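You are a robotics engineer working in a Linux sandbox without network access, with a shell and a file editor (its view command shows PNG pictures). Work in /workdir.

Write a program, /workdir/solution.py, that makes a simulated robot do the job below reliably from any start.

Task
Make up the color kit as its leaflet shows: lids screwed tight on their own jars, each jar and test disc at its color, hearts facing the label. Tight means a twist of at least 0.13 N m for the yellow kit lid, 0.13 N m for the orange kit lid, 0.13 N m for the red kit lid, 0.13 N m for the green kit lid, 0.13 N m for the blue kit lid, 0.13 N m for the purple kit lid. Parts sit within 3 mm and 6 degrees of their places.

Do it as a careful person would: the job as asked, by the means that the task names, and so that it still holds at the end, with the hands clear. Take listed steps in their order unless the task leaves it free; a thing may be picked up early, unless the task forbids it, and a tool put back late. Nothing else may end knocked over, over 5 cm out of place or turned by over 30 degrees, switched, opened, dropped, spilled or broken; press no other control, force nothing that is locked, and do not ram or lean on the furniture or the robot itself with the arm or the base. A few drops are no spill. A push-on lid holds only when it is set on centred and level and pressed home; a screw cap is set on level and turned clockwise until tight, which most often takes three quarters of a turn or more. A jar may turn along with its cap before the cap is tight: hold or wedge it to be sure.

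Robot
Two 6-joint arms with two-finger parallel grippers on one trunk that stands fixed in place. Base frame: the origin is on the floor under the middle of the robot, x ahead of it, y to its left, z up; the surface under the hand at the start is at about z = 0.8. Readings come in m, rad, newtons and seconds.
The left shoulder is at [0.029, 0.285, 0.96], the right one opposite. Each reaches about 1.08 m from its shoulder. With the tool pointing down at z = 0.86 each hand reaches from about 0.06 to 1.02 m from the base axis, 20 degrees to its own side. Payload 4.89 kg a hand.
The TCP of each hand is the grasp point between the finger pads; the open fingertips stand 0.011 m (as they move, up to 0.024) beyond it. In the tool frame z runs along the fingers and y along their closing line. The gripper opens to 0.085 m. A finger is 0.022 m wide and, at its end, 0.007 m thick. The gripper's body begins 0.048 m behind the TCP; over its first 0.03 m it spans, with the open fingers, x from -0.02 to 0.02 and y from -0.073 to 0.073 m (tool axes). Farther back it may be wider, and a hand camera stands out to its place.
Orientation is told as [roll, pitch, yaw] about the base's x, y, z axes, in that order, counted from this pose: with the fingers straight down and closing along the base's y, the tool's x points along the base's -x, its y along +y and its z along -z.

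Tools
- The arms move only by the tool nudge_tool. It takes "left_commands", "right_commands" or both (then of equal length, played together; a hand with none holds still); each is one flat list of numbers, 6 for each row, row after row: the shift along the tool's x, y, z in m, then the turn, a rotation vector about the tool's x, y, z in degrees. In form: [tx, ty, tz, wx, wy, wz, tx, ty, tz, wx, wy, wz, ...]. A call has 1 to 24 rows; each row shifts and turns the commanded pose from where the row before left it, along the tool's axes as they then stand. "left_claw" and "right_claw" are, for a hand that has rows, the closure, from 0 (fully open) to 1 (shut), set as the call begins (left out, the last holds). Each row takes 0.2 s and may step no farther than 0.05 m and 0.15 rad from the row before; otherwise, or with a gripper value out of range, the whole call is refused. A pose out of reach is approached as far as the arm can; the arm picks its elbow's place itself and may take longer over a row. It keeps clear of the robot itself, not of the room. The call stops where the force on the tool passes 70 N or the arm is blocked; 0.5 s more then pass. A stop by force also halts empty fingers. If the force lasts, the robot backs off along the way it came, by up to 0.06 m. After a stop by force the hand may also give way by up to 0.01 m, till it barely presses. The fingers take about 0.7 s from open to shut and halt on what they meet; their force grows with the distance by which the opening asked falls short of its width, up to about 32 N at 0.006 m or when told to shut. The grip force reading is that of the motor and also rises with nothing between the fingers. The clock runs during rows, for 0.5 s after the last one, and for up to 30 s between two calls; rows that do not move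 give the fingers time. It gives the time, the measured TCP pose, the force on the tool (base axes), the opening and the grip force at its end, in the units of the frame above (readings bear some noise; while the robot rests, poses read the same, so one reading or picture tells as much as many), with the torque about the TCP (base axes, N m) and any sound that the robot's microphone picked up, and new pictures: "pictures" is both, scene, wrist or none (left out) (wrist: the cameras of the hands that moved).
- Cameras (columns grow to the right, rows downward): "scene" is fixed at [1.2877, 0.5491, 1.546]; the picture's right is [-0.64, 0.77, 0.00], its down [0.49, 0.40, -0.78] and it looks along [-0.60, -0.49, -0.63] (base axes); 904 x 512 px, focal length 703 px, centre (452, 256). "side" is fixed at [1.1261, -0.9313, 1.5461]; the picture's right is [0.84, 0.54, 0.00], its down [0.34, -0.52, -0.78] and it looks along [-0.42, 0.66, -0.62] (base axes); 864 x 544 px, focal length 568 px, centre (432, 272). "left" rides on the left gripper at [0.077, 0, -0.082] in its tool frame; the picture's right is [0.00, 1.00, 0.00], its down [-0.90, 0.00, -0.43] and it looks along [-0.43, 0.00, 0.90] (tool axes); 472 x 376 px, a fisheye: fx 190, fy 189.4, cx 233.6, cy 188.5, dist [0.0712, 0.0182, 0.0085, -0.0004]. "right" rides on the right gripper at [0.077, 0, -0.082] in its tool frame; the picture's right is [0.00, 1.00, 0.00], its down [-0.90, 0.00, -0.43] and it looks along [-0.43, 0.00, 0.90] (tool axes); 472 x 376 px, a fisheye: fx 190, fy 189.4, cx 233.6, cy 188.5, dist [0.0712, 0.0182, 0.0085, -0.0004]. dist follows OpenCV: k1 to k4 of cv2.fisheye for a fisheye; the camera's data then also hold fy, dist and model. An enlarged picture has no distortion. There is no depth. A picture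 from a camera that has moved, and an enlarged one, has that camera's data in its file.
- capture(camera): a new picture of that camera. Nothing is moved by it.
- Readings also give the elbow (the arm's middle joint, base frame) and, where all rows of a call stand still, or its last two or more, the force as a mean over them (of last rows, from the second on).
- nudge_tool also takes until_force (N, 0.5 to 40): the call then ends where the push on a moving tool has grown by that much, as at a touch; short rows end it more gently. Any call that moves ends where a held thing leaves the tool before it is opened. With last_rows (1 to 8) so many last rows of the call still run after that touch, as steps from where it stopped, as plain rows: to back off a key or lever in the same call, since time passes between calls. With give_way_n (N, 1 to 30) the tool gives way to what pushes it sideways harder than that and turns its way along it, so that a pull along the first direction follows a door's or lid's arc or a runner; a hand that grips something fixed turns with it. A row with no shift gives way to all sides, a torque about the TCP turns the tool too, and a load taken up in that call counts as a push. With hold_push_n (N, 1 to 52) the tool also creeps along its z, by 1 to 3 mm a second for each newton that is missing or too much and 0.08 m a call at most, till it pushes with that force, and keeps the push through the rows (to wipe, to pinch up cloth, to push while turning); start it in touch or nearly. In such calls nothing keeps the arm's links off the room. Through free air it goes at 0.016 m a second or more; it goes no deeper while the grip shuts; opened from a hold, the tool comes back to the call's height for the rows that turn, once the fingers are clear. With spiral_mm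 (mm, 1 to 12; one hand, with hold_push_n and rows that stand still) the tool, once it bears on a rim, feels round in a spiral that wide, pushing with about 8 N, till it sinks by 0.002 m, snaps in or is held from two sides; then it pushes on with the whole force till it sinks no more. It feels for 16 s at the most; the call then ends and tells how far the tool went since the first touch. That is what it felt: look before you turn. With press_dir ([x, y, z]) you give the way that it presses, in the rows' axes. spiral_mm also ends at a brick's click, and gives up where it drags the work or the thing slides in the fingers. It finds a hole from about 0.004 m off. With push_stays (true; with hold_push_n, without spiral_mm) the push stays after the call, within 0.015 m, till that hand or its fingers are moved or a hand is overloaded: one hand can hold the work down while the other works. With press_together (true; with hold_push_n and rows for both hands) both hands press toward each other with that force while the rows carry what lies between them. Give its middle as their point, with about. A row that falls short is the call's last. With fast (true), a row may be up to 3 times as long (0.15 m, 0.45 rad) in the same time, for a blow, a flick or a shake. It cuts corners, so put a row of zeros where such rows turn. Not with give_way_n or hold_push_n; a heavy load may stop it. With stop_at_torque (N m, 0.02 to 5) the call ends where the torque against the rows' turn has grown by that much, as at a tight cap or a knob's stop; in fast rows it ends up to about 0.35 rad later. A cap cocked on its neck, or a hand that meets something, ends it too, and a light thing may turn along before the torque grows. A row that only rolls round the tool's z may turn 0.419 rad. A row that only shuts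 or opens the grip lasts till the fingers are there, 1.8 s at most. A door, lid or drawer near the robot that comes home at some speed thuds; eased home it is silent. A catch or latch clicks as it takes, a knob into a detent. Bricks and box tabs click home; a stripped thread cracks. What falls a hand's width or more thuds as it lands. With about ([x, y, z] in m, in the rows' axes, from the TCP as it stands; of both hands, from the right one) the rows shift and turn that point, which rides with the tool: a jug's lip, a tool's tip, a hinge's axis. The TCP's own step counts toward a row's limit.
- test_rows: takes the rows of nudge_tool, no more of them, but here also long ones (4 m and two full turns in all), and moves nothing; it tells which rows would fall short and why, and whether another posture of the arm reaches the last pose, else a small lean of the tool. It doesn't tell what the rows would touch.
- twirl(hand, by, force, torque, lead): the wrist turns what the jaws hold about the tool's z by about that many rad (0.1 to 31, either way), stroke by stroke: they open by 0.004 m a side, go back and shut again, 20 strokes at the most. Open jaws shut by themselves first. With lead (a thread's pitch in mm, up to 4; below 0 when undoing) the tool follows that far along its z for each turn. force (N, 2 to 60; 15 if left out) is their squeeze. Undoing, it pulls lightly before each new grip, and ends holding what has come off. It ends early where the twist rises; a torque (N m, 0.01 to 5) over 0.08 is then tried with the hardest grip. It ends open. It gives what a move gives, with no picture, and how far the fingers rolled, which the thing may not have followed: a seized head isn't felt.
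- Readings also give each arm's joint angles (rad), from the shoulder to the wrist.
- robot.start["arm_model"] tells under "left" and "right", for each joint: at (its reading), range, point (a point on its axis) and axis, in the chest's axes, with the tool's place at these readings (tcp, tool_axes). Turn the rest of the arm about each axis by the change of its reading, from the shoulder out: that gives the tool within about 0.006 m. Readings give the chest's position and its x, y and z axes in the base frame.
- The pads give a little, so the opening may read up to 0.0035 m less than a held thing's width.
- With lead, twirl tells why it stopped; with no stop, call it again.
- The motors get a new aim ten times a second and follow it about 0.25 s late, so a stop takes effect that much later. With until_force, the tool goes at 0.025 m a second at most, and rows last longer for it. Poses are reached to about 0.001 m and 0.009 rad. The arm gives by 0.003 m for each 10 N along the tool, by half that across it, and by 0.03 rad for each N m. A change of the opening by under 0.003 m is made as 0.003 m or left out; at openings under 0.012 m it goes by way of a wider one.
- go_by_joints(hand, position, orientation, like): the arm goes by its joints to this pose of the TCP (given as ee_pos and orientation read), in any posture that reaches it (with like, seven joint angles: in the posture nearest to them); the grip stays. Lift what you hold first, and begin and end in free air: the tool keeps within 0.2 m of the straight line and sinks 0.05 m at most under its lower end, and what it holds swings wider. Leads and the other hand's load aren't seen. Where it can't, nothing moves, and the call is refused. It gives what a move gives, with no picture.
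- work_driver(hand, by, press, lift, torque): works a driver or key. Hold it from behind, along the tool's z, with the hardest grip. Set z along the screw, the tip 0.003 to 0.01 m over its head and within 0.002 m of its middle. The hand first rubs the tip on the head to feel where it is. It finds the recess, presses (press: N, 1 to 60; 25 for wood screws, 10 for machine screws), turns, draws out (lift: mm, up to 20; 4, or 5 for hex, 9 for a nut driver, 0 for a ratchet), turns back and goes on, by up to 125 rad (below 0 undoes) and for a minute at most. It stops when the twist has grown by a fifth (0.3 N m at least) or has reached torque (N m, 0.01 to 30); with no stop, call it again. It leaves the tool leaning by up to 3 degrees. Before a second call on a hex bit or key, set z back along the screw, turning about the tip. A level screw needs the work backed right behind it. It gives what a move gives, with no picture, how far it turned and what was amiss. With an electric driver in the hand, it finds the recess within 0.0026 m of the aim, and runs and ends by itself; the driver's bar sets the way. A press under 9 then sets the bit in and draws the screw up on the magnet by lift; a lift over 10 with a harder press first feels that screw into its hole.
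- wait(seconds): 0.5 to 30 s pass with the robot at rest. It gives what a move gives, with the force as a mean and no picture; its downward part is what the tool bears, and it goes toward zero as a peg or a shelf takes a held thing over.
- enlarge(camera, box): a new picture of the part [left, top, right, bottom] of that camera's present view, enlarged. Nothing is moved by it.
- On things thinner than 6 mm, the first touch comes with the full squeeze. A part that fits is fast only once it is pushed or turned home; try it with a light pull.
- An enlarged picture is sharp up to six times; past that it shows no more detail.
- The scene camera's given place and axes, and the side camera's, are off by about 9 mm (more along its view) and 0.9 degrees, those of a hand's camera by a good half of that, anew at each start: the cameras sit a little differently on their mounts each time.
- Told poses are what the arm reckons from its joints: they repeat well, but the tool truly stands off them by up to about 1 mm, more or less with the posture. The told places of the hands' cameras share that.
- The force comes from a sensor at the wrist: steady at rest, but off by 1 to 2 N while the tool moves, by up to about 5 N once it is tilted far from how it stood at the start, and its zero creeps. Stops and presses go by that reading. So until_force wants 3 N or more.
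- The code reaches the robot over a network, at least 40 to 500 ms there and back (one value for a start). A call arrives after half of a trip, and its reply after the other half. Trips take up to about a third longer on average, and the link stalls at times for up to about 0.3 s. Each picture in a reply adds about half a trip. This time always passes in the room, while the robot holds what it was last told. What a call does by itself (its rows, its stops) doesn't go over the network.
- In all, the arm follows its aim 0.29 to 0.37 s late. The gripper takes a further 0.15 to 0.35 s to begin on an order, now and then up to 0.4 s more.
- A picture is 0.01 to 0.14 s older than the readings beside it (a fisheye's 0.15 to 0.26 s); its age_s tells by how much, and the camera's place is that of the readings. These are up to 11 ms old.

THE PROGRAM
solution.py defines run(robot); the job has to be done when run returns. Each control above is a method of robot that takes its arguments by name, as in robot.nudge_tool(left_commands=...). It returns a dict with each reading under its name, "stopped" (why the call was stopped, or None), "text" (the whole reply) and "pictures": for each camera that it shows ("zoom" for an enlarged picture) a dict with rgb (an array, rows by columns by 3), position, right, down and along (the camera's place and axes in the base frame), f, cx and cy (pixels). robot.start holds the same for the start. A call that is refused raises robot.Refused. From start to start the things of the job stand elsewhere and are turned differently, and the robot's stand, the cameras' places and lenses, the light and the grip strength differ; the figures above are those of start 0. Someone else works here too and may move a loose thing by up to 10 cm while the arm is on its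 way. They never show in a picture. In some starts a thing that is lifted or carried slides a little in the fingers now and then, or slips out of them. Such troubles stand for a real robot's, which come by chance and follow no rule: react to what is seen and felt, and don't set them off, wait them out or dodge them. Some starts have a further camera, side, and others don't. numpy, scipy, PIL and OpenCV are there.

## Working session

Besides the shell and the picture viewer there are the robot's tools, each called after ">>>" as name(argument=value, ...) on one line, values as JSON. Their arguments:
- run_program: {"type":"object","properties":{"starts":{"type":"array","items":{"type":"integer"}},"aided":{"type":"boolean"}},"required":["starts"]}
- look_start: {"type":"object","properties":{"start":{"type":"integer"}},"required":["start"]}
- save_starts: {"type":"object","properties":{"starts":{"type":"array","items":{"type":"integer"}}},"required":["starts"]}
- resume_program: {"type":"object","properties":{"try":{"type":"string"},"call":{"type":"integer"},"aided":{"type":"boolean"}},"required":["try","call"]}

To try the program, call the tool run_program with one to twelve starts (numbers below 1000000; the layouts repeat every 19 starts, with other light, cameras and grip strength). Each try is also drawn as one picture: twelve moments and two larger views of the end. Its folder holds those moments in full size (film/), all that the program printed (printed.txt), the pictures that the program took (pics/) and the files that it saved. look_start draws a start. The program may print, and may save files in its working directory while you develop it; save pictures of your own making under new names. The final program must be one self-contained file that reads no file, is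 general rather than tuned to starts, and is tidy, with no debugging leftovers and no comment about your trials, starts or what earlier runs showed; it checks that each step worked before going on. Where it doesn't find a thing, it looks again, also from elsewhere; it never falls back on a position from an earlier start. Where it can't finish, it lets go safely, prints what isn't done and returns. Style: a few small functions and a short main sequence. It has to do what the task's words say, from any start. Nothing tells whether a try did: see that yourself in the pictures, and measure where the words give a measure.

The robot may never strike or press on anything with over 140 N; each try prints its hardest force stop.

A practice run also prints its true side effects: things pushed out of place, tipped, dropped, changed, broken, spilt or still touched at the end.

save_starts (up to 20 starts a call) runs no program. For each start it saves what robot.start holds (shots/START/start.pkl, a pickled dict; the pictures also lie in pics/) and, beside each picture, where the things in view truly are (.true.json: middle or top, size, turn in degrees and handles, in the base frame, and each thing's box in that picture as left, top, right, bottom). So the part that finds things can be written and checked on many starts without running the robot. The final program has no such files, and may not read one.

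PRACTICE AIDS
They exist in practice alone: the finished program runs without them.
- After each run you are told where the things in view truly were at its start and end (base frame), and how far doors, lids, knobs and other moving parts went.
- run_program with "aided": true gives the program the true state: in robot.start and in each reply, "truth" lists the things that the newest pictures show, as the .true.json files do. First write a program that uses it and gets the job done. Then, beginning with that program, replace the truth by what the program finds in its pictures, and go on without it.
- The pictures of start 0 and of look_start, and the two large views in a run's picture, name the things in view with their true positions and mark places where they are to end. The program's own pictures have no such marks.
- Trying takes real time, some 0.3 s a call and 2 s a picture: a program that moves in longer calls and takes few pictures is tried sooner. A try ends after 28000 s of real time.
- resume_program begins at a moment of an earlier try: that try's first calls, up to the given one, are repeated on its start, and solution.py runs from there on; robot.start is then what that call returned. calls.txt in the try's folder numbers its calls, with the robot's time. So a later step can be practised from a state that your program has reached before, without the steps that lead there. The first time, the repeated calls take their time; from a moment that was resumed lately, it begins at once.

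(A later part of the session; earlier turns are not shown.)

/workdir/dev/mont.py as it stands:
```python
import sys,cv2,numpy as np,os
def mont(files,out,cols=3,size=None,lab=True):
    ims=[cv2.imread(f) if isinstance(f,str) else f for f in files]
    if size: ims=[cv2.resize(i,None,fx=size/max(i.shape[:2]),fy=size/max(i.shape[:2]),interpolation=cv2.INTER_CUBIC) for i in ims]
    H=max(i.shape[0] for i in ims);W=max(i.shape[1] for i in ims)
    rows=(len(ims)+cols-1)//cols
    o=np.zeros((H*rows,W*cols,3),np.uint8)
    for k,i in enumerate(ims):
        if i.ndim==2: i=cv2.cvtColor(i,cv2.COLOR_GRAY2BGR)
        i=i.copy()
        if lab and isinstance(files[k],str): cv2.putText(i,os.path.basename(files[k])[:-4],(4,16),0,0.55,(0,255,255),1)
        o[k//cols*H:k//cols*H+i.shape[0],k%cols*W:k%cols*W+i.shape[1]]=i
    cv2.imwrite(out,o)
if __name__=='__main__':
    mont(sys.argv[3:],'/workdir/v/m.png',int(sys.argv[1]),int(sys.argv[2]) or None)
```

>>> run_program(starts=[21,22,24,26,27,28,30,31,34,35,36,42], aided=true)

```text
start 21: the program ran to its end; ended at 1283 s after 816 calls; force stops 0; side effects: none; picture: runs/019_start21/film.png
truly, at the start (base frame, m): color kit rack middle [0.584, 0.053, 0.813], turned -89.0 degrees; yellow kit jar middle [0.578, 0.306, 0.82], turned -89.0 degrees; yellow test disc middle [0.602, -0.23, 0.826], turned -89.0 degrees; orange kit jar middle [0.648, 0.235, 0.82], turned -89.0 degrees; orange test disc middle [0.662, -0.228, 0.826], turned -89.0 degrees; red kit jar middle [0.6, 0.395, 0.82], turned -112.0 degrees; red test disc middle [0.599, -0.12, 0.826], turned -89.0 degrees; green kit jar middle [0.669, 0.434, 0.82], turned 94.0 degrees; green test disc middle [0.66, -0.173, 0.826], turned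 -89.0 degrees; blue kit jar middle [0.58, 0.234, 0.82], turned -89.0 degrees; blue test disc middle [0.659, -0.118, 0.826], turned -89.0 degrees; purple kit jar middle [0.646, 0.307, 0.82], turned -89.0 degrees; purple test disc middle [0.6, -0.175, 0.826], turned -89.0 degrees; green kit bottle middle [0.686, -0.299, 0.834], turned -42.0 degrees; graphite block middle [0.552, -0.3, 0.812], turned -86.0 degrees; yellow kit lid middle [0.522, -0.119, 0.811], turned -112.0 degrees
truly, at the end (base frame, m): color kit rack middle [0.599, 0.046, 0.813], turned -90.0 degrees; yellow kit jar middle [0.654, 0.13, 0.828], turned -150.0 degrees; yellow test disc middle [0.617, 0.131, 0.827], turned -90.0 degrees; orange kit jar middle [0.654, 0.074, 0.828], turned -136.0 degrees; orange test disc middle [0.615, 0.073, 0.827], turned -89.0 degrees; red kit jar middle [0.654, 0.018, 0.828], turned 173.0 degrees; red test disc middle [0.615, 0.017, 0.827], turned -89.0 degrees; green kit jar middle [0.574, 0.13, 0.828], turned 18.0 degrees; green test disc middle [0.538, 0.131, 0.827], turned -91.0 degrees; blue kit jar middle [0.574, 0.074, 0.828], turned -146.0 degrees; blue test disc middle [0.536, 0.075, 0.827], turned -91.0 degrees; purple kit jar middle [0.573, 0.018, 0.828], turned -141.0 degrees; purple test disc middle [0.538, 0.02, 0.827], turned -89.0 degrees; green kit bottle middle [0.647, -0.041, 0.839], turned -42.0 degrees; graphite block middle [0.57, -0.041, 0.824], turned -90.0 degrees; yellow kit lid middle [0.654, 0.13, 0.839], turned 120.0 degrees
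red lid: the fingers met something
red lid: the fingers met something
The kit is made up.

start 22: the program ran to its end; ended at 1618 s after 914 calls; force stops 0; side effects: none; picture: runs/019_start22/film.png
truly, at the start (base frame, m): color kit rack middle [0.581, -0.034, 0.813], turned -91.0 degrees; yellow kit jar middle [0.591, 0.244, 0.82], turned 137.0 degrees; yellow test disc middle [0.586, -0.317, 0.826], turned -91.0 degrees; orange kit jar middle [0.652, 0.146, 0.82], turned -91.0 degrees; orange test disc middle [0.646, -0.318, 0.826], turned -91.0 degrees; red kit jar middle [0.589, 0.362, 0.817], turned 126.0 degrees; red test disc middle [0.588, -0.207, 0.826], turned -91.0 degrees; green kit jar middle [0.683, 0.302, 0.82], turned -91.0 degrees; green test disc middle [0.647, -0.263, 0.826], turned -91.0 degrees; blue kit jar middle [0.584, 0.147, 0.82], turned -91.0 degrees; blue test disc middle [0.648, -0.208, 0.826], turned -91.0 degrees; purple kit jar middle [0.653, 0.243, 0.82], turned 104.0 degrees; purple test disc middle [0.587, -0.262, 0.826], turned -91.0 degrees; green kit bottle middle [0.634, -0.383, 0.834], turned -91.0 degrees; graphite block middle [0.534, -0.385, 0.812], turned -88.0 degrees; yellow kit lid middle [0.511, -0.203, 0.811], turned -114.0 degrees
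truly, at the end (base frame, m): color kit rack middle [0.594, -0.043, 0.813], turned -93.0 degrees; yellow kit jar middle [0.654, 0.037, 0.828], turned 77.0 degrees; yellow test disc middle [0.617, 0.041, 0.827], turned -93.0 degrees; orange kit jar middle [0.651, -0.019, 0.828], turned -155.0 degrees; orange test disc middle [0.614, -0.017, 0.827], turned -94.0 degrees; red kit jar middle [0.647, -0.075, 0.828], turned 33.0 degrees; red test disc middle [0.61, -0.071, 0.827], turned -93.0 degrees; green kit jar middle [0.574, 0.041, 0.828], turned -138.0 degrees; green test disc middle [0.537, 0.044, 0.827], turned -93.0 degrees; blue kit jar middle [0.571, -0.014, 0.828], turned -138.0 degrees; blue test disc middle [0.535, -0.01, 0.827], turned -93.0 degrees; purple kit jar middle [0.568, -0.07, 0.828], turned 66.0 degrees; purple test disc middle [0.531, -0.069, 0.827], turned -94.0 degrees; green kit bottle middle [0.636, -0.134, 0.839], turned -96.0 degrees; graphite block middle [0.558, -0.129, 0.824], turned -92.0 degrees; yellow kit lid middle [0.654, 0.037, 0.839], turned 123.0 degrees
red lid: the fingers met something
purple disc: not in its place
green disc: not in its place
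green disc: not in its place
Not done: green disc.

start 24: the program ran to its end; ended at 1262 s after 792 calls; force stops 0; side effects: none; picture: runs/019_start24/film.png
truly, at the start (base frame, m): color kit rack middle [0.546, 0.003, 0.813], turned -89.0 degrees; yellow kit jar middle [0.544, 0.256, 0.82], turned -89.0 degrees; yellow test disc middle [0.559, -0.28, 0.826], turned -89.0 degrees; orange kit jar middle [0.627, 0.164, 0.82], turned 45.0 degrees; orange test disc middle [0.619, -0.28, 0.826], turned -89.0 degrees; red kit jar middle [0.529, 0.332, 0.82], turned 148.0 degrees; red test disc middle [0.558, -0.17, 0.826], turned -89.0 degrees; green kit jar middle [0.613, 0.393, 0.818], turned -75.0 degrees; green test disc middle [0.619, -0.225, 0.826], turned -89.0 degrees; blue kit jar middle [0.552, 0.163, 0.82], turned -39.0 degrees; blue test disc middle [0.618, -0.17, 0.826], turned -89.0 degrees; purple kit jar middle [0.616, 0.297, 0.82], turned -73.0 degrees; purple test disc middle [0.559, -0.225, 0.826], turned -89.0 degrees; green kit bottle middle [0.507, -0.223, 0.834], turned 160.0 degrees; graphite block middle [0.509, -0.35, 0.812], turned -86.0 degrees; yellow kit lid middle [0.454, -0.16, 0.811], turned 2.0 degrees
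truly, at the end (base frame, m): color kit rack middle [0.554, -0.003, 0.813], turned -92.0 degrees; yellow kit jar middle [0.611, 0.079, 0.828], turned -151.0 degrees; yellow test disc middle [0.574, 0.081, 0.827], turned -92.0 degrees; orange kit jar middle [0.61, 0.023, 0.828], turned -21.0 degrees; orange test disc middle [0.573, 0.025, 0.827], turned -92.0 degrees; red kit jar middle [0.608, -0.033, 0.828], turned 61.0 degrees; red test disc middle [0.57, -0.03, 0.827], turned -92.0 degrees; green kit jar middle [0.532, 0.081, 0.828], turned -65.0 degrees; green test disc middle [0.494, 0.081, 0.827], turned -92.0 degrees; blue kit jar middle [0.531, 0.025, 0.828], turned -103.0 degrees; blue test disc middle [0.493, 0.026, 0.827], turned -92.0 degrees; purple kit jar middle [0.529, -0.031, 0.828], turned 170.0 degrees; purple test disc middle [0.491, -0.028, 0.827], turned -92.0 degrees; green kit bottle middle [0.6, -0.092, 0.839], turned 159.0 degrees; graphite block middle [0.521, -0.09, 0.824], turned -91.0 degrees; yellow kit lid middle [0.611, 0.079, 0.839], turned -118.0 degrees
purple jar: not in the fingers
The kit is made up.

start 26: the program ran to its end; ended at 1752 s after 915 calls; force stops 0; side effects: none; picture: runs/019_start26/film.png
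truly, at the start (base frame, m): color kit rack middle [0.617, -0.055, 0.813], turned 176.0 degrees; yellow kit jar middle [0.627, 0.203, 0.82], turned -90.0 degrees; yellow test disc middle [0.638, -0.333, 0.826], turned -90.0 degrees; orange kit jar middle [0.695, 0.131, 0.82], turned -90.0 degrees; orange test disc middle [0.698, -0.333, 0.826], turned -90.0 degrees; red kit jar middle [0.665, 0.343, 0.818], turned -58.0 degrees; red test disc middle [0.638, -0.223, 0.826], turned -90.0 degrees; green kit jar middle [0.738, 0.27, 0.819], turned -67.0 degrees; green test disc middle [0.698, -0.278, 0.826], turned -90.0 degrees; blue kit jar middle [0.627, 0.131, 0.82], turned -90.0 degrees; blue test disc middle [0.698, -0.223, 0.826], turned -90.0 degrees; purple kit jar middle [0.695, 0.203, 0.82], turned -90.0 degrees; purple test disc middle [0.638, -0.278, 0.826], turned -90.0 degrees; green kit bottle middle [0.654, -0.401, 0.834], turned -112.0 degrees; graphite block middle [0.587, -0.402, 0.812], turned -87.0 degrees; yellow kit lid middle [0.561, -0.22, 0.811], turned -113.0 degrees
truly, at the end (base frame, m): color kit rack middle [0.627, -0.072, 0.813], turned 172.0 degrees; yellow kit jar middle [0.703, -0.137, 0.828], turned 121.0 degrees; yellow test disc middle [0.709, -0.1, 0.827], turned 172.0 degrees; orange kit jar middle [0.647, -0.13, 0.828], turned 116.0 degrees; orange test disc middle [0.653, -0.092, 0.827], turned 172.0 degrees; red kit jar middle [0.592, -0.122, 0.828], turned 121.0 degrees; red test disc middle [0.595, -0.084, 0.827], turned 172.0 degrees; green kit jar middle [0.713, -0.06, 0.828], turned -175.0 degrees; green test disc middle [0.72, -0.023, 0.827], turned 173.0 degrees; blue kit jar middle [0.658, -0.052, 0.828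], turned 126.0 degrees; blue test disc middle [0.664, -0.014, 0.827], turned 172.0 degrees; purple kit jar middle [0.603, -0.043, 0.828], turned 140.0 degrees; purple test disc middle [0.608, -0.007, 0.827], turned 171.0 degrees; green kit bottle middle [0.532, -0.107, 0.839], turned 149.0 degrees; graphite block middle [0.595, -0.404, 0.812], turned -87.0 degrees; yellow kit lid middle [0.703, -0.137, 0.839], turned 32.0 degrees
graphite block: gone from where it was seen
graphite block: gone from where it was seen
graphite block: gone from where it was seen
graphite block: gone from where it was seen
graphite block: gone from where it was seen
graphite block: gone from where it was seen
Not done: graphite block.

start 27: the program ran to its end; ended at 1629 s after 1013 calls; force stops 0; side effects: none; picture: runs/019_start27/film.png
truly, at the start (base frame, m): color kit rack middle [0.683, 0.003, 0.813], turned -90.0 degrees; yellow kit jar middle [0.683, 0.256, 0.82], turned -90.0 degrees; yellow test disc middle [0.694, -0.28, 0.826], turned -90.0 degrees; orange kit jar middle [0.751, 0.184, 0.82], turned -90.0 degrees; orange test disc middle [0.754, -0.28, 0.826], turned -90.0 degrees; red kit jar middle [0.682, 0.328, 0.82], turned -90.0 degrees; red test disc middle [0.694, -0.17, 0.826], turned -90.0 degrees; green kit jar middle [0.768, 0.35, 0.82], turned 17.0 degrees; green test disc middle [0.754, -0.225, 0.826], turned -90.0 degrees; blue kit jar middle [0.683, 0.184, 0.82], turned -90.0 degrees; blue test disc middle [0.754, -0.17, 0.826], turned -90.0 degrees; purple kit jar middle [0.751, 0.256, 0.82], turned -90.0 degrees; purple test disc middle [0.694, -0.225, 0.826], turned -90.0 degrees; green kit bottle middle [0.744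, -0.345, 0.834], turned -90.0 degrees; graphite block middle [0.644, -0.35, 0.812], turned -87.0 degrees; yellow kit lid middle [0.617, -0.168, 0.811], turned -113.0 degrees
truly, at the end (base frame, m): color kit rack middle [0.702, -0.005, 0.813], turned -94.0 degrees; yellow kit jar middle [0.763, 0.075, 0.828], turned -159.0 degrees; yellow test disc middle [0.726, 0.078, 0.827], turned -94.0 degrees; orange kit jar middle [0.759, 0.02, 0.828], turned -170.0 degrees; orange test disc middle [0.722, 0.023, 0.827], turned -94.0 degrees; red kit jar middle [0.755, -0.036, 0.828], turned -160.0 degrees; red test disc middle [0.716, -0.035, 0.827], turned -92.0 degrees; green kit jar middle [0.684, 0.08, 0.828], turned -52.0 degrees; green test disc middle [0.645, 0.083, 0.827], turned -93.0 degrees; blue kit jar middle [0.68, 0.024, 0.828], turned -151.0 degrees; blue test disc middle [0.641, 0.026, 0.827], turned -91.0 degrees; purple kit jar middle [0.676, -0.031, 0.828], turned -122.0 degrees; purple test disc middle [0.637, -0.028, 0.827], turned -93.0 degrees; green kit bottle middle [0.744, -0.097, 0.839], turned -94.0 degrees; graphite block middle [0.649, -0.351, 0.812], turned -87.0 degrees; yellow kit lid middle [0.763, 0.075, 0.839], turned 119.0 degrees
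orange lid: not found
red disc: not in its place
graphite block: gone from where it was seen
graphite block: gone from where it was seen
graphite block: gone from where it was seen
red disc: not in its place
graphite block: gone from where it was seen
graphite block: gone from where it was seen
graphite block: gone from where it was seen
Not done: graphite block.

start 28: the program ran to its end; ended at 1646 s after 774 calls; force stops 0; side effects: none; picture: runs/019_start28/film.png
truly, at the start (base frame, m): color kit rack middle [0.577, -0.05, 0.813], turned -90.0 degrees; yellow kit jar middle [0.577, 0.203, 0.82], turned -90.0 degrees; yellow test disc middle [0.588, -0.333, 0.826], turned -90.0 degrees; orange kit jar middle [0.663, 0.114, 0.82], turned -74.0 degrees; orange test disc middle [0.648, -0.333, 0.826], turned -90.0 degrees; red kit jar middle [0.577, 0.275, 0.82], turned -90.0 degrees; red test disc middle [0.588, -0.223, 0.826], turned -90.0 degrees; green kit jar middle [0.611, 0.343, 0.818], turned -104.0 degrees; green test disc middle [0.648, -0.278, 0.826], turned -90.0 degrees; blue kit jar middle [0.577, 0.131, 0.82], turned -90.0 degrees; blue test disc middle [0.648, -0.223, 0.826], turned -90.0 degrees; purple kit jar middle [0.675, 0.195, 0.82], turned -91.0 degrees; purple test disc middle [0.588, -0.278, 0.826], turned -90.0 degrees; green kit bottle middle [0.637, -0.398, 0.834], turned -90.0 degrees; graphite block middle [0.537, -0.402, 0.812], turned -87.0 degrees; yellow kit lid middle [0.493, -0.205, 0.811], turned 112.0 degrees
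truly, at the end (base frame, m): color kit rack middle [0.592, -0.059, 0.813], turned -91.0 degrees; yellow kit jar middle [0.649, 0.024, 0.828], turned -126.0 degrees; yellow test disc middle [0.612, 0.026, 0.827], turned -91.0 degrees; orange kit jar middle [0.647, -0.033, 0.828], turned -136.0 degrees; orange test disc middle [0.611, -0.03, 0.827], turned -92.0 degrees; red kit jar middle [0.645, -0.087, 0.828], turned -156.0 degrees; red test disc middle [0.608, -0.086, 0.827], turned -91.0 degrees; green kit jar middle [0.569, 0.026, 0.828], turned 155.0 degrees; green test disc middle [0.531, 0.027, 0.827], turned -90.0 degrees; blue kit jar middle [0.568, -0.031, 0.828], turned -140.0 degrees; blue test disc middle [0.529, -0.03, 0.827], turned -91.0 degrees; purple kit jar middle [0.567, -0.086, 0.828], turned -159.0 degrees; purple test disc middle [0.529, -0.086, 0.827], turned -91.0 degrees; green kit bottle middle [0.637, -0.149, 0.839], turned -92.0 degrees; graphite block middle [0.559, -0.145, 0.824], turned -91.0 degrees; yellow kit lid middle [0.649, 0.024, 0.839], turned 14.0 degrees
The kit is made up.

start 30: the program ran to its end; ended at 1756 s after 867 calls; force stops 0; side effects: none; picture: runs/019_start30/film.png
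truly, at the start (base frame, m): color kit rack middle [0.624, -0.048, 0.813], turned -90.0 degrees; yellow kit jar middle [0.623, 0.205, 0.82], turned -90.0 degrees; yellow test disc middle [0.636, -0.331, 0.826], turned -90.0 degrees; orange kit jar middle [0.691, 0.133, 0.82], turned -90.0 degrees; orange test disc middle [0.696, -0.331, 0.826], turned -90.0 degrees; red kit jar middle [0.624, 0.346, 0.817], turned -167.0 degrees; red test disc middle [0.636, -0.221, 0.826], turned -90.0 degrees; green kit jar middle [0.709, 0.327, 0.82], turned 92.0 degrees; green test disc middle [0.696, -0.276, 0.826], turned -90.0 degrees; blue kit jar middle [0.595, 0.126, 0.82], turned 95.0 degrees; blue test disc middle [0.696, -0.221, 0.826], turned -90.0 degrees; purple kit jar middle [0.733, 0.26, 0.819], turned 90.0 degrees; purple test disc middle [0.636, -0.276, 0.826], turned -90.0 degrees; green kit bottle middle [0.686, -0.396, 0.834], turned -90.0 degrees; graphite block middle [0.586, -0.4, 0.812], turned -87.0 degrees; yellow kit lid middle [0.532, -0.226, 0.811], turned 133.0 degrees
truly, at the end (base frame, m): color kit rack middle [0.629, -0.052, 0.813], turned -92.0 degrees; yellow kit jar middle [0.687, 0.03, 0.828], turned -158.0 degrees; yellow test disc middle [0.65, 0.032, 0.827], turned -92.0 degrees; orange kit jar middle [0.685, -0.027, 0.828], turned -130.0 degrees; orange test disc middle [0.647, -0.024, 0.827], turned -92.0 degrees; red kit jar middle [0.683, -0.083, 0.828], turned 128.0 degrees; red test disc middle [0.645, -0.08, 0.827], turned -92.0 degrees; green kit jar middle [0.609, 0.032, 0.828], turned 24.0 degrees; green test disc middle [0.572, 0.034, 0.827], turned -93.0 degrees; blue kit jar middle [0.606, -0.024, 0.828], turned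 27.0 degrees; blue test disc middle [0.57, -0.021, 0.827], turned -93.0 degrees; purple kit jar middle [0.604, -0.08, 0.828], turned 87.0 degrees; purple test disc middle [0.565, -0.079, 0.827], turned -91.0 degrees; green kit bottle middle [0.674, -0.142, 0.839], turned -93.0 degrees; graphite block middle [0.595, -0.138, 0.824], turned -92.0 degrees; yellow kit lid middle [0.687, 0.03, 0.839], turned -10.0 degrees
red disc: the fingers met something
yellow disc: the fingers met something
The kit is made up.

start 31: the program ran to its end; ended at 1672 s after 945 calls; force stops 0; side effects: none; picture: runs/019_start31/film.png
truly, at the start (base frame, m): color kit rack middle [0.677, 0.1, 0.813], turned -90.0 degrees; yellow kit jar middle [0.677, 0.353, 0.82], turned -90.0 degrees; yellow test disc middle [0.688, -0.183, 0.826], turned -90.0 degrees; orange kit jar middle [0.76, 0.266, 0.82], turned 175.0 degrees; orange test disc middle [0.748, -0.183, 0.826], turned -90.0 degrees; red kit jar middle [0.724, 0.459, 0.82], turned 22.0 degrees; red test disc middle [0.688, -0.073, 0.826], turned -90.0 degrees; green kit jar middle [0.791, 0.425, 0.818], turned -156.0 degrees; green test disc middle [0.748, -0.128, 0.826], turned -90.0 degrees; blue kit jar middle [0.677, 0.281, 0.82], turned -90.0 degrees; blue test disc middle [0.748, -0.073, 0.826], turned -90.0 degrees; purple kit jar middle [0.779, 0.353, 0.82], turned -56.0 degrees; purple test disc middle [0.688, -0.128, 0.826], turned -90.0 degrees; green kit bottle middle [0.77, -0.249, 0.834], turned 165.0 degrees; graphite block middle [0.637, -0.252, 0.812], turned -87.0 degrees; yellow kit lid middle [0.611, -0.07, 0.811], turned -113.0 degrees
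truly, at the end (base frame, m): color kit rack middle [0.692, 0.093, 0.813], turned -92.0 degrees; yellow kit jar middle [0.75, 0.174, 0.828], turned -164.0 degrees; yellow test disc middle [0.712, 0.177, 0.827], turned -92.0 degrees; orange kit jar middle [0.748, 0.119, 0.828], turned 57.0 degrees; orange test disc middle [0.71, 0.12, 0.827], turned -92.0 degrees; red kit jar middle [0.745, 0.063, 0.828], turned -42.0 degrees; red test disc middle [0.708, 0.063, 0.827], turned -92.0 degrees; green kit jar middle [0.671, 0.178, 0.828], turned -160.0 degrees; green test disc middle [0.633, 0.18, 0.827], turned -93.0 degrees; blue kit jar middle [0.668, 0.121, 0.828], turned -133.0 degrees; blue test disc middle [0.631, 0.122, 0.827], turned -92.0 degrees; purple kit jar middle [0.666, 0.066, 0.828], turned -120.0 degrees; purple test disc middle [0.627, 0.068, 0.827], turned -92.0 degrees; green kit bottle middle [0.736, 0.004, 0.839], turned 163.0 degrees; graphite block middle [0.642, -0.255, 0.812], turned -88.0 degrees; yellow kit lid middle [0.75, 0.174, 0.839], turned 113.0 degrees
orange jar: the fingers met something
orange jar: gone from where it was seen
orange jar: the fingers met something
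graphite block: gone from where it was seen
graphite block: gone from where it was seen
graphite block: gone from where it was seen
graphite block: gone from where it was seen
graphite block: gone from where it was seen
graphite block: gone from where it was seen
Not done: graphite block.

start 34: the program ran to its end; ended at 1450 s after 866 calls; force stops 0; side effects: none; picture: runs/019_start34/film.png
truly, at the start (base frame, m): color kit rack middle [0.627, -0.05, 0.813], turned -90.0 degrees; yellow kit jar middle [0.639, 0.181, 0.82], turned 31.0 degrees; yellow test disc middle [0.638, -0.333, 0.826], turned -90.0 degrees; orange kit jar middle [0.738, 0.138, 0.819], turned -157.0 degrees; orange test disc middle [0.698, -0.333, 0.826], turned -90.0 degrees; red kit jar middle [0.627, 0.275, 0.82], turned -90.0 degrees; red test disc middle [0.638, -0.223, 0.826], turned -90.0 degrees; green kit jar middle [0.695, 0.325, 0.82], turned 140.0 degrees; green test disc middle [0.698, -0.278, 0.826], turned -90.0 degrees; blue kit jar middle [0.665, 0.105, 0.82], turned -10.0 degrees; blue test disc middle [0.698, -0.223, 0.826], turned -90.0 degrees; purple kit jar middle [0.716, 0.258, 0.82], turned 37.0 degrees; purple test disc middle [0.638, -0.278, 0.826], turned -90.0 degrees; green kit bottle middle [0.663, -0.394, 0.834], turned 67.0 degrees; graphite block middle [0.587, -0.402, 0.812], turned -87.0 degrees; yellow kit lid middle [0.561, -0.22, 0.811], turned -113.0 degrees
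truly, at the end (base frame, m): color kit rack middle [0.631, -0.057, 0.813], turned -92.0 degrees; yellow kit jar middle [0.688, 0.026, 0.828], turned -42.0 degrees; yellow test disc middle [0.65, 0.028, 0.827], turned -92.0 degrees; orange kit jar middle [0.686, -0.031, 0.828], turned -158.0 degrees; orange test disc middle [0.648, -0.03, 0.827], turned -92.0 degrees; red kit jar middle [0.685, -0.086, 0.828], turned -132.0 degrees; red test disc middle [0.647, -0.084, 0.827], turned -92.0 degrees; green kit jar middle [0.609, 0.028, 0.828], turned 79.0 degrees; green test disc middle [0.571, 0.028, 0.827], turned -92.0 degrees; blue kit jar middle [0.607, -0.027, 0.828], turned -84.0 degrees; blue test disc middle [0.571, -0.026, 0.827], turned -92.0 degrees; purple kit jar middle [0.606, -0.084, 0.828], turned -31.0 degrees; purple test disc middle [0.568, -0.083, 0.827], turned -92.0 degrees; green kit bottle middle [0.677, -0.146, 0.839], turned 64.0 degrees; graphite block middle [0.598, -0.143, 0.824], turned -91.0 degrees; yellow kit lid middle [0.688, 0.026, 0.839], turned 120.0 degrees
yellow jar: not in the fingers
green disc: not in the fingers
The kit is made up.

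start 35: the program ran to its end; ended at 1672 s after 923 calls; force stops 0; side effects: none; picture: runs/019_start35/film.png
truly, at the start (base frame, m): color kit rack middle [0.577, 0.0, 0.813], turned -90.0 degrees; yellow kit jar middle [0.577, 0.253, 0.82], turned -90.0 degrees; yellow test disc middle [0.588, -0.283, 0.826], turned -90.0 degrees; orange kit jar middle [0.639, 0.169, 0.82], turned 96.0 degrees; orange test disc middle [0.648, -0.283, 0.826], turned -90.0 degrees; red kit jar middle [0.577, 0.325, 0.82], turned -90.0 degrees; red test disc middle [0.588, -0.173, 0.826], turned -90.0 degrees; green kit jar middle [0.695, 0.353, 0.818], turned -177.0 degrees; green test disc middle [0.648, -0.228, 0.826], turned -90.0 degrees; blue kit jar middle [0.577, 0.181, 0.82], turned -90.0 degrees; blue test disc middle [0.648, -0.173, 0.826], turned -90.0 degrees; purple kit jar middle [0.675, 0.24, 0.82], turned 132.0 degrees; purple test disc middle [0.588, -0.228, 0.826], turned -90.0 degrees; green kit bottle middle [0.53, -0.306, 0.834], turned -144.0 degrees; graphite block middle [0.537, -0.352, 0.812], turned -87.0 degrees; yellow kit lid middle [0.511, -0.17, 0.811], turned -113.0 degrees
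truly, at the end (base frame, m): color kit rack middle [0.587, -0.006, 0.813], turned -91.0 degrees; yellow kit jar middle [0.643, 0.076, 0.828], turned -155.0 degrees; yellow test disc middle [0.606, 0.079, 0.827], turned -91.0 degrees; orange kit jar middle [0.643, 0.021, 0.828], turned 31.0 degrees; orange test disc middle [0.605, 0.021, 0.827], turned -91.0 degrees; red kit jar middle [0.642, -0.035, 0.828], turned -167.0 degrees; red test disc middle [0.604, -0.035, 0.827], turned -91.0 degrees; green kit jar middle [0.564, 0.078, 0.828], turned 179.0 degrees; green test disc middle [0.525, 0.079, 0.827], turned -90.0 degrees; blue kit jar middle [0.563, 0.022, 0.828], turned -127.0 degrees; blue test disc middle [0.526, 0.024, 0.827], turned -91.0 degrees; purple kit jar middle [0.563, -0.034, 0.828], turned 66.0 degrees; purple test disc middle [0.523, -0.034, 0.827], turned -90.0 degrees; green kit bottle middle [0.634, -0.095, 0.839], turned -146.0 degrees; graphite block middle [0.556, -0.094, 0.824], turned -91.0 degrees; yellow kit lid middle [0.643, 0.076, 0.839], turned 116.0 degrees
blue jar: not in its place
graphite block: not in its place
graphite block: gone from where it was seen
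graphite block: gone from where it was seen
graphite block: gone from where it was seen
graphite block: gone from where it was seen
graphite block: gone from where it was seen
Not done: graphite block.

start 36: the program ran to its end; ended at 1383 s after 797 calls; force stops 0; side effects: none; picture: runs/019_start36/film.png
truly, at the start (base frame, m): color kit rack middle [0.527, 0.0, 0.813], turned -90.0 degrees; yellow kit jar middle [0.527, 0.253, 0.82], turned -90.0 degrees; yellow test disc middle [0.538, -0.283, 0.826], turned -90.0 degrees; orange kit jar middle [0.626, 0.191, 0.82], turned 129.0 degrees; orange test disc middle [0.598, -0.283, 0.826], turned -90.0 degrees; red kit jar middle [0.551, 0.361, 0.82], turned 77.0 degrees; red test disc middle [0.538, -0.173, 0.826], turned -90.0 degrees; green kit jar middle [0.642, 0.379, 0.818], turned -21.0 degrees; green test disc middle [0.598, -0.228, 0.826], turned -90.0 degrees; blue kit jar middle [0.54, 0.161, 0.82], turned 115.0 degrees; blue test disc middle [0.598, -0.173, 0.826], turned -90.0 degrees; purple kit jar middle [0.623, 0.305, 0.82], turned 39.0 degrees; purple test disc middle [0.538, -0.228, 0.826], turned -90.0 degrees; green kit bottle middle [0.621, -0.356, 0.834], turned 163.0 degrees; graphite block middle [0.487, -0.352, 0.812], turned -87.0 degrees; yellow kit lid middle [0.461, -0.17, 0.811], turned -113.0 degrees
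truly, at the end (base frame, m): color kit rack middle [0.541, -0.007, 0.813], turned -91.0 degrees; yellow kit jar middle [0.598, 0.075, 0.828], turned -127.0 degrees; yellow test disc middle [0.559, 0.078, 0.827], turned -92.0 degrees; orange kit jar middle [0.597, 0.019, 0.828], turned 67.0 degrees; orange test disc middle [0.558, 0.019, 0.827], turned -90.0 degrees; red kit jar middle [0.594, -0.037, 0.828], turned 8.0 degrees; red test disc middle [0.557, -0.034, 0.827], turned -90.0 degrees; green kit jar middle [0.519, 0.077, 0.828], turned -25.0 degrees; green test disc middle [0.48, 0.077, 0.827], turned -90.0 degrees; blue kit jar middle [0.518, 0.021, 0.828], turned 31.0 degrees; blue test disc middle [0.479, 0.022, 0.827], turned -90.0 degrees; purple kit jar middle [0.516, -0.035, 0.828], turned -45.0 degrees; purple test disc middle [0.478, -0.034, 0.827], turned -90.0 degrees; green kit bottle middle [0.588, -0.096, 0.839], turned 163.0 degrees; graphite block middle [0.509, -0.094, 0.824], turned -90.0 degrees; yellow kit lid middle [0.598, 0.075, 0.839], turned 119.0 degrees
red disc: gone from where it was seen
The kit is made up.

start 42: the program ran to its end; ended at 1428 s after 912 calls; force stops 0; side effects: none; picture: runs/019_start42/film.png
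truly, at the start (base frame, m): color kit rack middle [0.499, 0.054, 0.813], turned -86.0 degrees; yellow kit jar middle [0.477, 0.303, 0.82], turned -90.0 degrees; yellow test disc middle [0.488, -0.233, 0.826], turned -90.0 degrees; orange kit jar middle [0.566, 0.218, 0.82], turned -146.0 degrees; orange test disc middle [0.548, -0.233, 0.826], turned -90.0 degrees; red kit jar middle [0.488, 0.411, 0.82], turned -143.0 degrees; red test disc middle [0.488, -0.123, 0.826], turned -90.0 degrees; green kit jar middle [0.581, 0.387, 0.82], turned -94.0 degrees; green test disc middle [0.548, -0.178, 0.826], turned -90.0 degrees; blue kit jar middle [0.477, 0.231, 0.82], turned -90.0 degrees; blue test disc middle [0.548, -0.123, 0.826], turned -90.0 degrees; purple kit jar middle [0.545, 0.303, 0.82], turned -90.0 degrees; purple test disc middle [0.488, -0.178, 0.826], turned -90.0 degrees; green kit bottle middle [0.579, -0.308, 0.834], turned 28.0 degrees; graphite block middle [0.496, -0.306, 0.812], turned 81.0 degrees; yellow kit lid middle [0.374, -0.113, 0.811], turned -160.0 degrees
truly, at the end (base frame, m): color kit rack middle [0.507, 0.053, 0.813], turned -88.0 degrees; yellow kit jar middle [0.559, 0.139, 0.828], turned -150.0 degrees; yellow test disc middle [0.52, 0.138, 0.827], turned -89.0 degrees; orange kit jar middle [0.561, 0.083, 0.828], turned 146.0 degrees; orange test disc middle [0.522, 0.081, 0.827], turned -87.0 degrees; red kit jar middle [0.563, 0.027, 0.828], turned -167.0 degrees; red test disc middle [0.527, 0.026, 0.827], turned -89.0 degrees; green kit jar middle [0.48, 0.136, 0.828], turned -175.0 degrees; green test disc middle [0.442, 0.136, 0.827], turned -87.0 degrees; blue kit jar middle [0.481, 0.08, 0.828], turned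 -132.0 degrees; blue test disc middle [0.445, 0.08, 0.827], turned -89.0 degrees; purple kit jar middle [0.484, 0.024, 0.828], turned -135.0 degrees; purple test disc middle [0.446, 0.022, 0.827], turned -87.0 degrees; green kit bottle middle [0.559, -0.032, 0.839], turned 30.0 degrees; graphite block middle [0.48, -0.035, 0.824], turned 93.0 degrees; yellow kit lid middle [0.559, 0.139, 0.839], turned 35.0 degrees
blue lid: not on its jar
blue lid: not found
blue lid: gone from where it was seen
red lid: not in the fingers
blue lid: not found
blue lid: not found
blue lid: not found
Not done: blue lid.
```

```bash
cd /workdir/runs; for s in 26 27 31 35; do echo "--- $s"; awk '/== graphite/{c++} c==1' 019_start$s/log.txt | head -24 | cut -c1-190; done
```

```text
--- 26
[702] == graphite block clock 1380.0 real 4698
[707]   sight 1.1 [594.6, -404.1, 811.0] y3.1 t0.0  ('true', [595.0, -404.0, 812.0], -87.0, 0)
[712]   rack [626.8, -71.4, 821.0] y-97.9 t0.0 ([0.627, -0.072, 0.813], 172.0)
[714]   sight 0.8 [594.8, -404.2, 811.0] y3.1 t0.0  ('true', [595.0, -404.0, 812.0], -87.0, 0)
[714] !! graphite block: gone from where it was seen
[715]     l [] [590.9, -357.3, 887.1] y92.6 t34.7 F [-0.5, 0.7, -1.1] Tz 0.06 w 0.0848  
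[721]   sight 1.0 [594.9, -404.1, 811.4] y3.0 t0.0  ('true', [595.0, -404.0, 812.0], -87.0, 0)
[726]   rack [626.9, -71.7, 821.0] y-97.9 t0.0 ([0.627, -0.072, 0.813], 172.0)
[728]   sight 0.7 [594.7, -404.3, 811.3] y3.1 t0.0  ('true', [595.0, -404.0, 812.0], -87.0, 0)
[728] !! graphite block: gone from where it was seen
[729]     l [] [591.8, -358.3, 889.1] y92.9 t35.1 F [0.0, 1.5, -1.5] Tz 0.02 w 0.0848  
[735]   sight 0.9 [594.6, -404.2, 810.6] y3.0 t0.0  ('true', [595.0, -404.0, 812.0], -87.0, 0)
[739]   sight 1.5 [594.8, -403.5, 811.7] y3.1 t0.0  ('true', [595.0, -404.0, 812.0], -87.0, 0)
[744]   rack [626.7, -71.3, 821.0] y-97.9 t0.0 ([0.627, -0.072, 0.813], 172.0)
[746]   sight 0.7 [594.6, -404.0, 811.4] y3.1 t0.0  ('true', [595.0, -404.0, 812.0], -87.0, 0)
[746] !! graphite block: gone from where it was seen
[747]     l [] [593.1, -357.6, 889.9] y93.2 t35.3 F [-0.4, 1.0, -0.5] Tz 0.05 w 0.0848  
[750]   rack [626.7, -71.7, 821.0] y-97.8 t0.0 ([0.627, -0.072, 0.813], 172.0)
[752]   sight 1.4 [601.1, -43.2, 840.4] y-178.2 t0.7  
[752]   seated purple lid True [-0.2  1.3 -2. ]
[754]   rack [627.0, -71.7, 821.0] y-97.9 t0.0 ([0.627, -0.072, 0.813], 172.0)
[756]   sight 1.8 [656.0, -51.2, 840.4] y-177.9 t0.1  
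[756]   seated blue lid True [-0.8  2.  -2. ]
[758]   rack [626.6, -71.6, 821.0] y-97.8 t0.0 ([0.627, -0.072, 0.813], 172.0)
--- 27
[779] == graphite block clock 1309.3 real 4383
[788]   sight 1.6 [649.4, -351.0, 811.4] y3.0 t0.0  ('true', [649.0, -351.0, 812.0], -87.0, 0)
[793]   rack [703.0, -6.2, 821.0] y-4.0 t0.0 ([0.702, -0.005, 0.813], -94.0)
[795]   sight 0.6 [649.6, -352.4, 813.2] y2.9 t0.0  ('true', [649.0, -351.0, 812.0], -87.0, 0)
[795] !! graphite block: gone from where it was seen
[796]     l [] [645.7, -305.0, 891.2] y92.7 t35.2 F [1.1, 1.7, -2.3] Tz -0.15 w 0.085  
[803]   sight 1.5 [649.3, -351.0, 811.4] y3.0 t0.0  ('true', [649.0, -351.0, 812.0], -87.0, 0)
[808]   rack [703.1, -6.0, 821.0] y-4.1 t0.0 ([0.702, -0.005, 0.813], -94.0)
[810]   sight 0.8 [649.1, -352.9, 813.4] y3.0 t0.0  ('true', [649.0, -351.0, 812.0], -87.0, 0)
[810] !! graphite block: gone from where it was seen
[811]     l [] [646.3, -304.8, 889.0] y92.6 t35.0 F [1.2, 1.3, -2.5] Tz -0.15 w 0.085  
[818]   sight 1.5 [649.2, -351.4, 811.0] y3.1 t0.0  ('true', [649.0, -351.0, 812.0], -87.0, 0)
[823]   rack [702.9, -5.8, 821.0] y-4.1 t0.0 ([0.702, -0.005, 0.813], -94.0)
[825]   sight 0.9 [649.4, -352.4, 813.6] y2.9 t1.4  ('true', [649.0, -351.0, 812.0], -87.0, 0)
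[825] !! graphite block: gone from where it was seen
[826]     l [] [646.2, -304.5, 888.5] y93.1 t34.9 F [1.1, 2.1, -3.0] Tz -0.15 w 0.085  
[829]   rack [703.0, -6.1, 821.0] y-4.0 t0.0 ([0.702, -0.005, 0.813], -94.0)
[831]   sight 1.6 [675.4, -32.5, 840.0] y178.0 t0.7  
[831]   seated purple lid True [ 0.6  0.3 -2.4]
[833]   rack [703.0, -5.9, 821.0] y-4.1 t0.0 ([0.702, -0.005, 0.813], -94.0)
[835]   sight 1.9 [678.9, 23.2, 840.2] y178.5 t0.2  
[835]   seated blue lid True [ 1.1  0.6 -2.2]
[837]   rack [703.3, -5.8, 821.0] y-4.1 t0.0 ([0.702, -0.005, 0.813], -94.0)
[839]   sight 1.7 [683.2, 79.3, 840.2] y178.1 t0.6  
--- 31
[674] == graphite block clock 1260.5 real 4140
[685]   sight 1.5 [643.0, -253.6, 811.9] y2.4 t0.0  ('true', [642.0, -255.0, 812.0], -88.0, 0)
[688]   sight 0.8 [642.6, -254.7, 811.1] y2.5 t0.0  ('true', [642.0, -255.0, 812.0], -88.0, 0)
[688] !! graphite block: gone from where it was seen
[689]     l [] [641.3, -207.4, 889.0] y92.3 t35.3 F [-0.3, 1.3, -0.3] Tz -0.04 w 0.0853  
[694]   sight 1.6 [642.9, -253.9, 811.8] y2.3 t0.0  ('true', [642.0, -255.0, 812.0], -88.0, 0)
[697]   sight 0.8 [642.6, -254.9, 811.4] y2.4 t0.0  ('true', [642.0, -255.0, 812.0], -88.0, 0)
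[697] !! graphite block: gone from where it was seen
[698]     l [] [641.3, -207.0, 889.4] y92.3 t35.0 F [0.4, 1.3, -0.6] Tz -0.07 w 0.0853  
[703]   sight 1.6 [643.1, -254.2, 811.6] y2.3 t0.0  ('true', [642.0, -255.0, 812.0], -88.0, 0)
[706]   sight 0.7 [642.6, -254.6, 811.3] y2.4 t0.0  ('true', [642.0, -255.0, 812.0], -88.0, 0)
[706] !! graphite block: gone from where it was seen
[707]     l [] [642.0, -207.8, 889.3] y92.3 t34.8 F [0.3, 0.7, -0.7] Tz -0.07 w 0.0853  
[710]   rack [690.6, 94.4, 821.0] y-2.1 t0.0 ([0.69, 0.094, 0.813], -92.0)
[712]   sight 1.6 [663.7, 67.1, 840.7] y-178.5 t0.7  
[712]   seated purple lid True [ 0.9  0.3 -1.7]
[714]   rack [690.8, 94.2, 821.0] y-2.2 t0.0 ([0.69, 0.094, 0.813], -92.0)
[716]   sight 1.9 [665.1, 122.7, 840.8] y-179.5 t0.0  
[716]   seated blue lid True [ 1.8  0.5 -1.6]
[718]   rack [690.7, 94.4, 821.0] y-2.1 t0.0 ([0.69, 0.094, 0.813], -92.0)
[720]   sight 1.7 [667.4, 179.1, 840.0] y-179.5 t0.7  
[720]   seated green lid True [ 1.4  0.2 -2.4]
[722]   rack [690.5, 94.4, 821.0] y-2.2 t0.0 ([0.69, 0.094, 0.813], -92.0)
[724]   sight 1.9 [742.5, 64.3, 840.4] y-179.7 t0.4  
--- 35
[705] == graphite block clock 1345.8 real 4592
[710]   sight 1.6 [540.8, -351.7, 811.7] y2.7 t0.0  ('true', [541.0, -352.0, 812.0], -87.0, 0)
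[713]   sight 1.1 [541.1, -352.9, 812.6] y2.8 t0.0  ('true', [541.0, -352.0, 812.0], -87.0, 0)
[715]     l [4] [541.1, -347.6, 830.9] y93.0 t35.2 F [2.1, -0.8, -0.9] Tz -0.04 w 0.0851  
[716]     l [] [541.1, -347.5, 830.9] y93.0 t35.2 F [2.0, -0.9, -1.0] Tz -0.03 w 0.07  
[717]   grasp left [540.9, -348.8, 830.2] y92.8 t35.0 reach 0.78
[720]   rack_stands False
[723]   rack [587.3, -6.3, 821.0] y-1.1 t0.0 ([0.587, -0.006, 0.813], -91.0)
[725]     l [4] [556.1, -89.6, 842.9] y89.0 t34.9 F [2.3, -1.2, -0.2] Tz -0.04 w 0.07 row 20 (): F by as much as was asked; th 
[725]   insert True
[726]     l [] [556.1, -89.6, 842.9] y89.1 t34.9 F [2.4, -1.1, -0.7] Tz -0.06 w 0.0792  
[729]   rack [587.3, -6.2, 821.0] y-1.1 t0.0 ([0.587, -0.006, 0.813], -91.0)
[731]   sight 0.8 [556.3, -94.9, 822.7] y178.8 t0.0  ('true', [556.0, -94.0, 824.0], -91.0, 0)
[731]   seated graphite block False None
[731] !! graphite block: not in its place
[732]     l [] [556.4, -47.3, 901.5] y88.8 t34.6 F [2.3, -0.7, -0.6] Tz -0.06 w 0.0851  
[735]   rack [587.6, -6.5, 821.0] y-1.0 t0.0 ([0.587, -0.006, 0.813], -91.0)
[737]   sight 0.8 [556.5, -95.2, 823.0] y178.9 t0.0  ('true', [556.0, -94.0, 824.0], -91.0, 0)
[737]   seated graphite block False None
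[742]   sight 1.1 [557.7, -92.8, 820.4] y-1.6 t0.2  ('true', [556.0, -94.0, 824.0], -91.0, 0)
[745]   sight 0.9 [556.7, -95.1, 822.9] y-1.1 t0.2  ('true', [556.0, -94.0, 824.0], -91.0, 0)
[745] !! graphite block: gone from where it was seen
[746]     l [] [558.7, -46.0, 897.8] y88.4 t35.2 F [2.4, -1.2, -0.6] Tz -0.05 w 0.0851  
[749]   rack [587.4, -6.4, 821.0] y-1.1 t0.0 ([0.587, -0.006, 0.813], -91.0)
```

```bash
cd /workdir; python3 dev/mont.py 3 480 runs/019_start26/p0707.png runs/019_start26/p0714.png runs/019_start27/p0795.png runs/019_start31/p0688.png runs/019_start35/p0713.png runs/019_start35/p0731.png; cat dev/t2.py | head -40; cat dev/t4.py | head -50
```

```text
import sys,pickle; sys.path.insert(0,'/workdir/dev')
src=''.join(open(f'/workdir/dev/{n}.py').read() for n in('p1','p2','p3')); exec(src)
np.set_printoptions(suppress=True,linewidth=200)
def load(f):
    d=pickle.load(open(f,'rb'))
    if 'rgb' not in d['pic']: d['pic']['rgb']=cv2.imread(f[:-3]+'png')[:,:,::-1]
    v=View(d['pic'],d['gains'],d['mount']); v.d=d; return v
if __name__=='__main__':
  for f in ('011_start6/lsurvey','011_start6/rsurvey','011_start10/rsurvey','011_start10/lsurvey'):
    v=load(f'/workdir/runs/{f}.pkl'); r=spot_rack(v); print(f,r.centre)
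    for part in [Jar(c) for c in HUES]+[Disc('red'),Disc('green'),Block('graphite'),Bottle('green')]:
        print('  ',part,[((p.centre-r.centre)[:2]*1000).round().astype(int).tolist() for p in candidates(v,r,part)])
from t2 import *
import glob,os
from mont import mont
R='/workdir/runs/'
def tr(v,n): return ([t for t in v.d['readings'].get('truth',[]) if t['name']==n]+[None])[0]
def gauge(files):
    V=[load(f).remount(np.zeros(6)) for f in files]; S=[(v,read_labels(v,spot_rack(v))) for v in V]
    t=tr(V[0],'color kit rack'); yaw=np.radians(t['yaw']+90)
    def e(x): return np.concatenate([label_errors(v.remount(x[2:]),rack_at(x[0],x[1],yaw),m) for v,m in S if m])
    f=least_squares(e,np.r_[t['centre'][:2],np.zeros(6)],x_scale=0.01); return f.x[2:],f.x[:2]-t['centre'][:2]
def draw(v,outline,f):
    im=np.ascontiguousarray((v.rgb[:,:,::-1]*255).astype(np.uint8))
    for _,rows in outline:
        for p in v.project(f.point(rows[:,:3])): cv2.circle(im,tuple(int(q) for q in p*16),20,(0,255,255),-1,cv2.LINE_AA,4)
    return im
if not os.path.exists('/workdir/v/gauge.pkl'):
    G={}
    for s in(0,6):
        P=sorted(glob.glob(R+f'012_start{s}/p00*.pkl'))
        for side in('right','left'):
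            G[f'012_start{s}',side]=gauge([f for f in P if int(f[-8:-4])<=25 and (lambda d:d['side']==side and 'dist' not in d['pic'])(pickle.load(open(f,'rb')))])
    for s,a in((0,'l'),(6,'l'),(6,'r'),(10,'l'),(10,'r')): G[f'011_start{s}',{'l':'left','r':'right'}[a]]=gauge([R+f'011_start{s}/{a}cal{k}.pkl' for k in range(4)])
    pickle.dump(G,open('/workdir/v/gauge.pkl','wb'))
    for k in G: print(k,(G[k][0]*1000).round(1),(G[k][1]*1000).round(1))
G=pickle.load(open('/workdir/v/gauge.pkl','rb'))
def get(f):
    v=load(R+f+'.pkl'); k=(f.split('/')[0],v.d['side'])
    return v.remount(G[k][0]) if k in G else v
def jarset():
    out=[(f'012_start0/p00{n}',c) for n,c in((29,'purple'),(36,'purple'),(41,'purple'),(48,'blue'))]+[(f'012_start6/p00{n}',c) for n,c in((29,'purple'),(32,'purple'),(41,'purple'),(47,'purple'),(89,'blue'))]
    for f in sorted(glob.glob(R+'011_start*/lthing*.pkl')):
        c=f.split('_')[-1][:-4]; v=load(f); t=tr(v,c+' kit jar')
        if t and np.linalg.norm(v.project(np.array(t['centre']))-236)<70: out.append((f[len(R):-4],c))
    return out
if __name__=='__main__':
    A=(None,arc(0.0158,0.0022,105,255)); C=(None,arc(0.0163,0.014,-42,42))
    B=(None,np.vstack([flanks(0.0158,-0.011,0.001),arc(0.0158,-0.012,-70,70)]))
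    ims=[]
    for f,c in jarset():
        v=get(f); t=tr(v,c+' kit jar'); c0=np.array(t['centre']); row=[]
        for O in ([A,B],[A,B,C],[(None,np.vstack([A[1],C[1]])),B]):
            g=Frame(c0+[0.004,-0.004,0.002],facing(UP,v.eye.centre-c0)); fr,s=fit_outline(v,O,c,g,(0.004,0.004,0.0015,0.15,0.15,0.01))
            row.append('%s t%4.1f s%.2f'%(' '.join('%5.1f'%x for x in (fr.centre-c0)*1000),np.degrees(fr.tilt),s))
        print('%-28s %2d'%(f[4:],t['tilt']),' | '.join(row)); ims.append(draw(v,O,fr))
    mont(ims[:20],'/workdir/v/m.png',5,300)
def inhand(run,kind):
    """in-hand pictures (file,color) of a kind"""
    import re
    L=open(R+run+'/log.txt').read().split('\n'); part=['','']; out=[]
    for i,l in enumerate(L):
```

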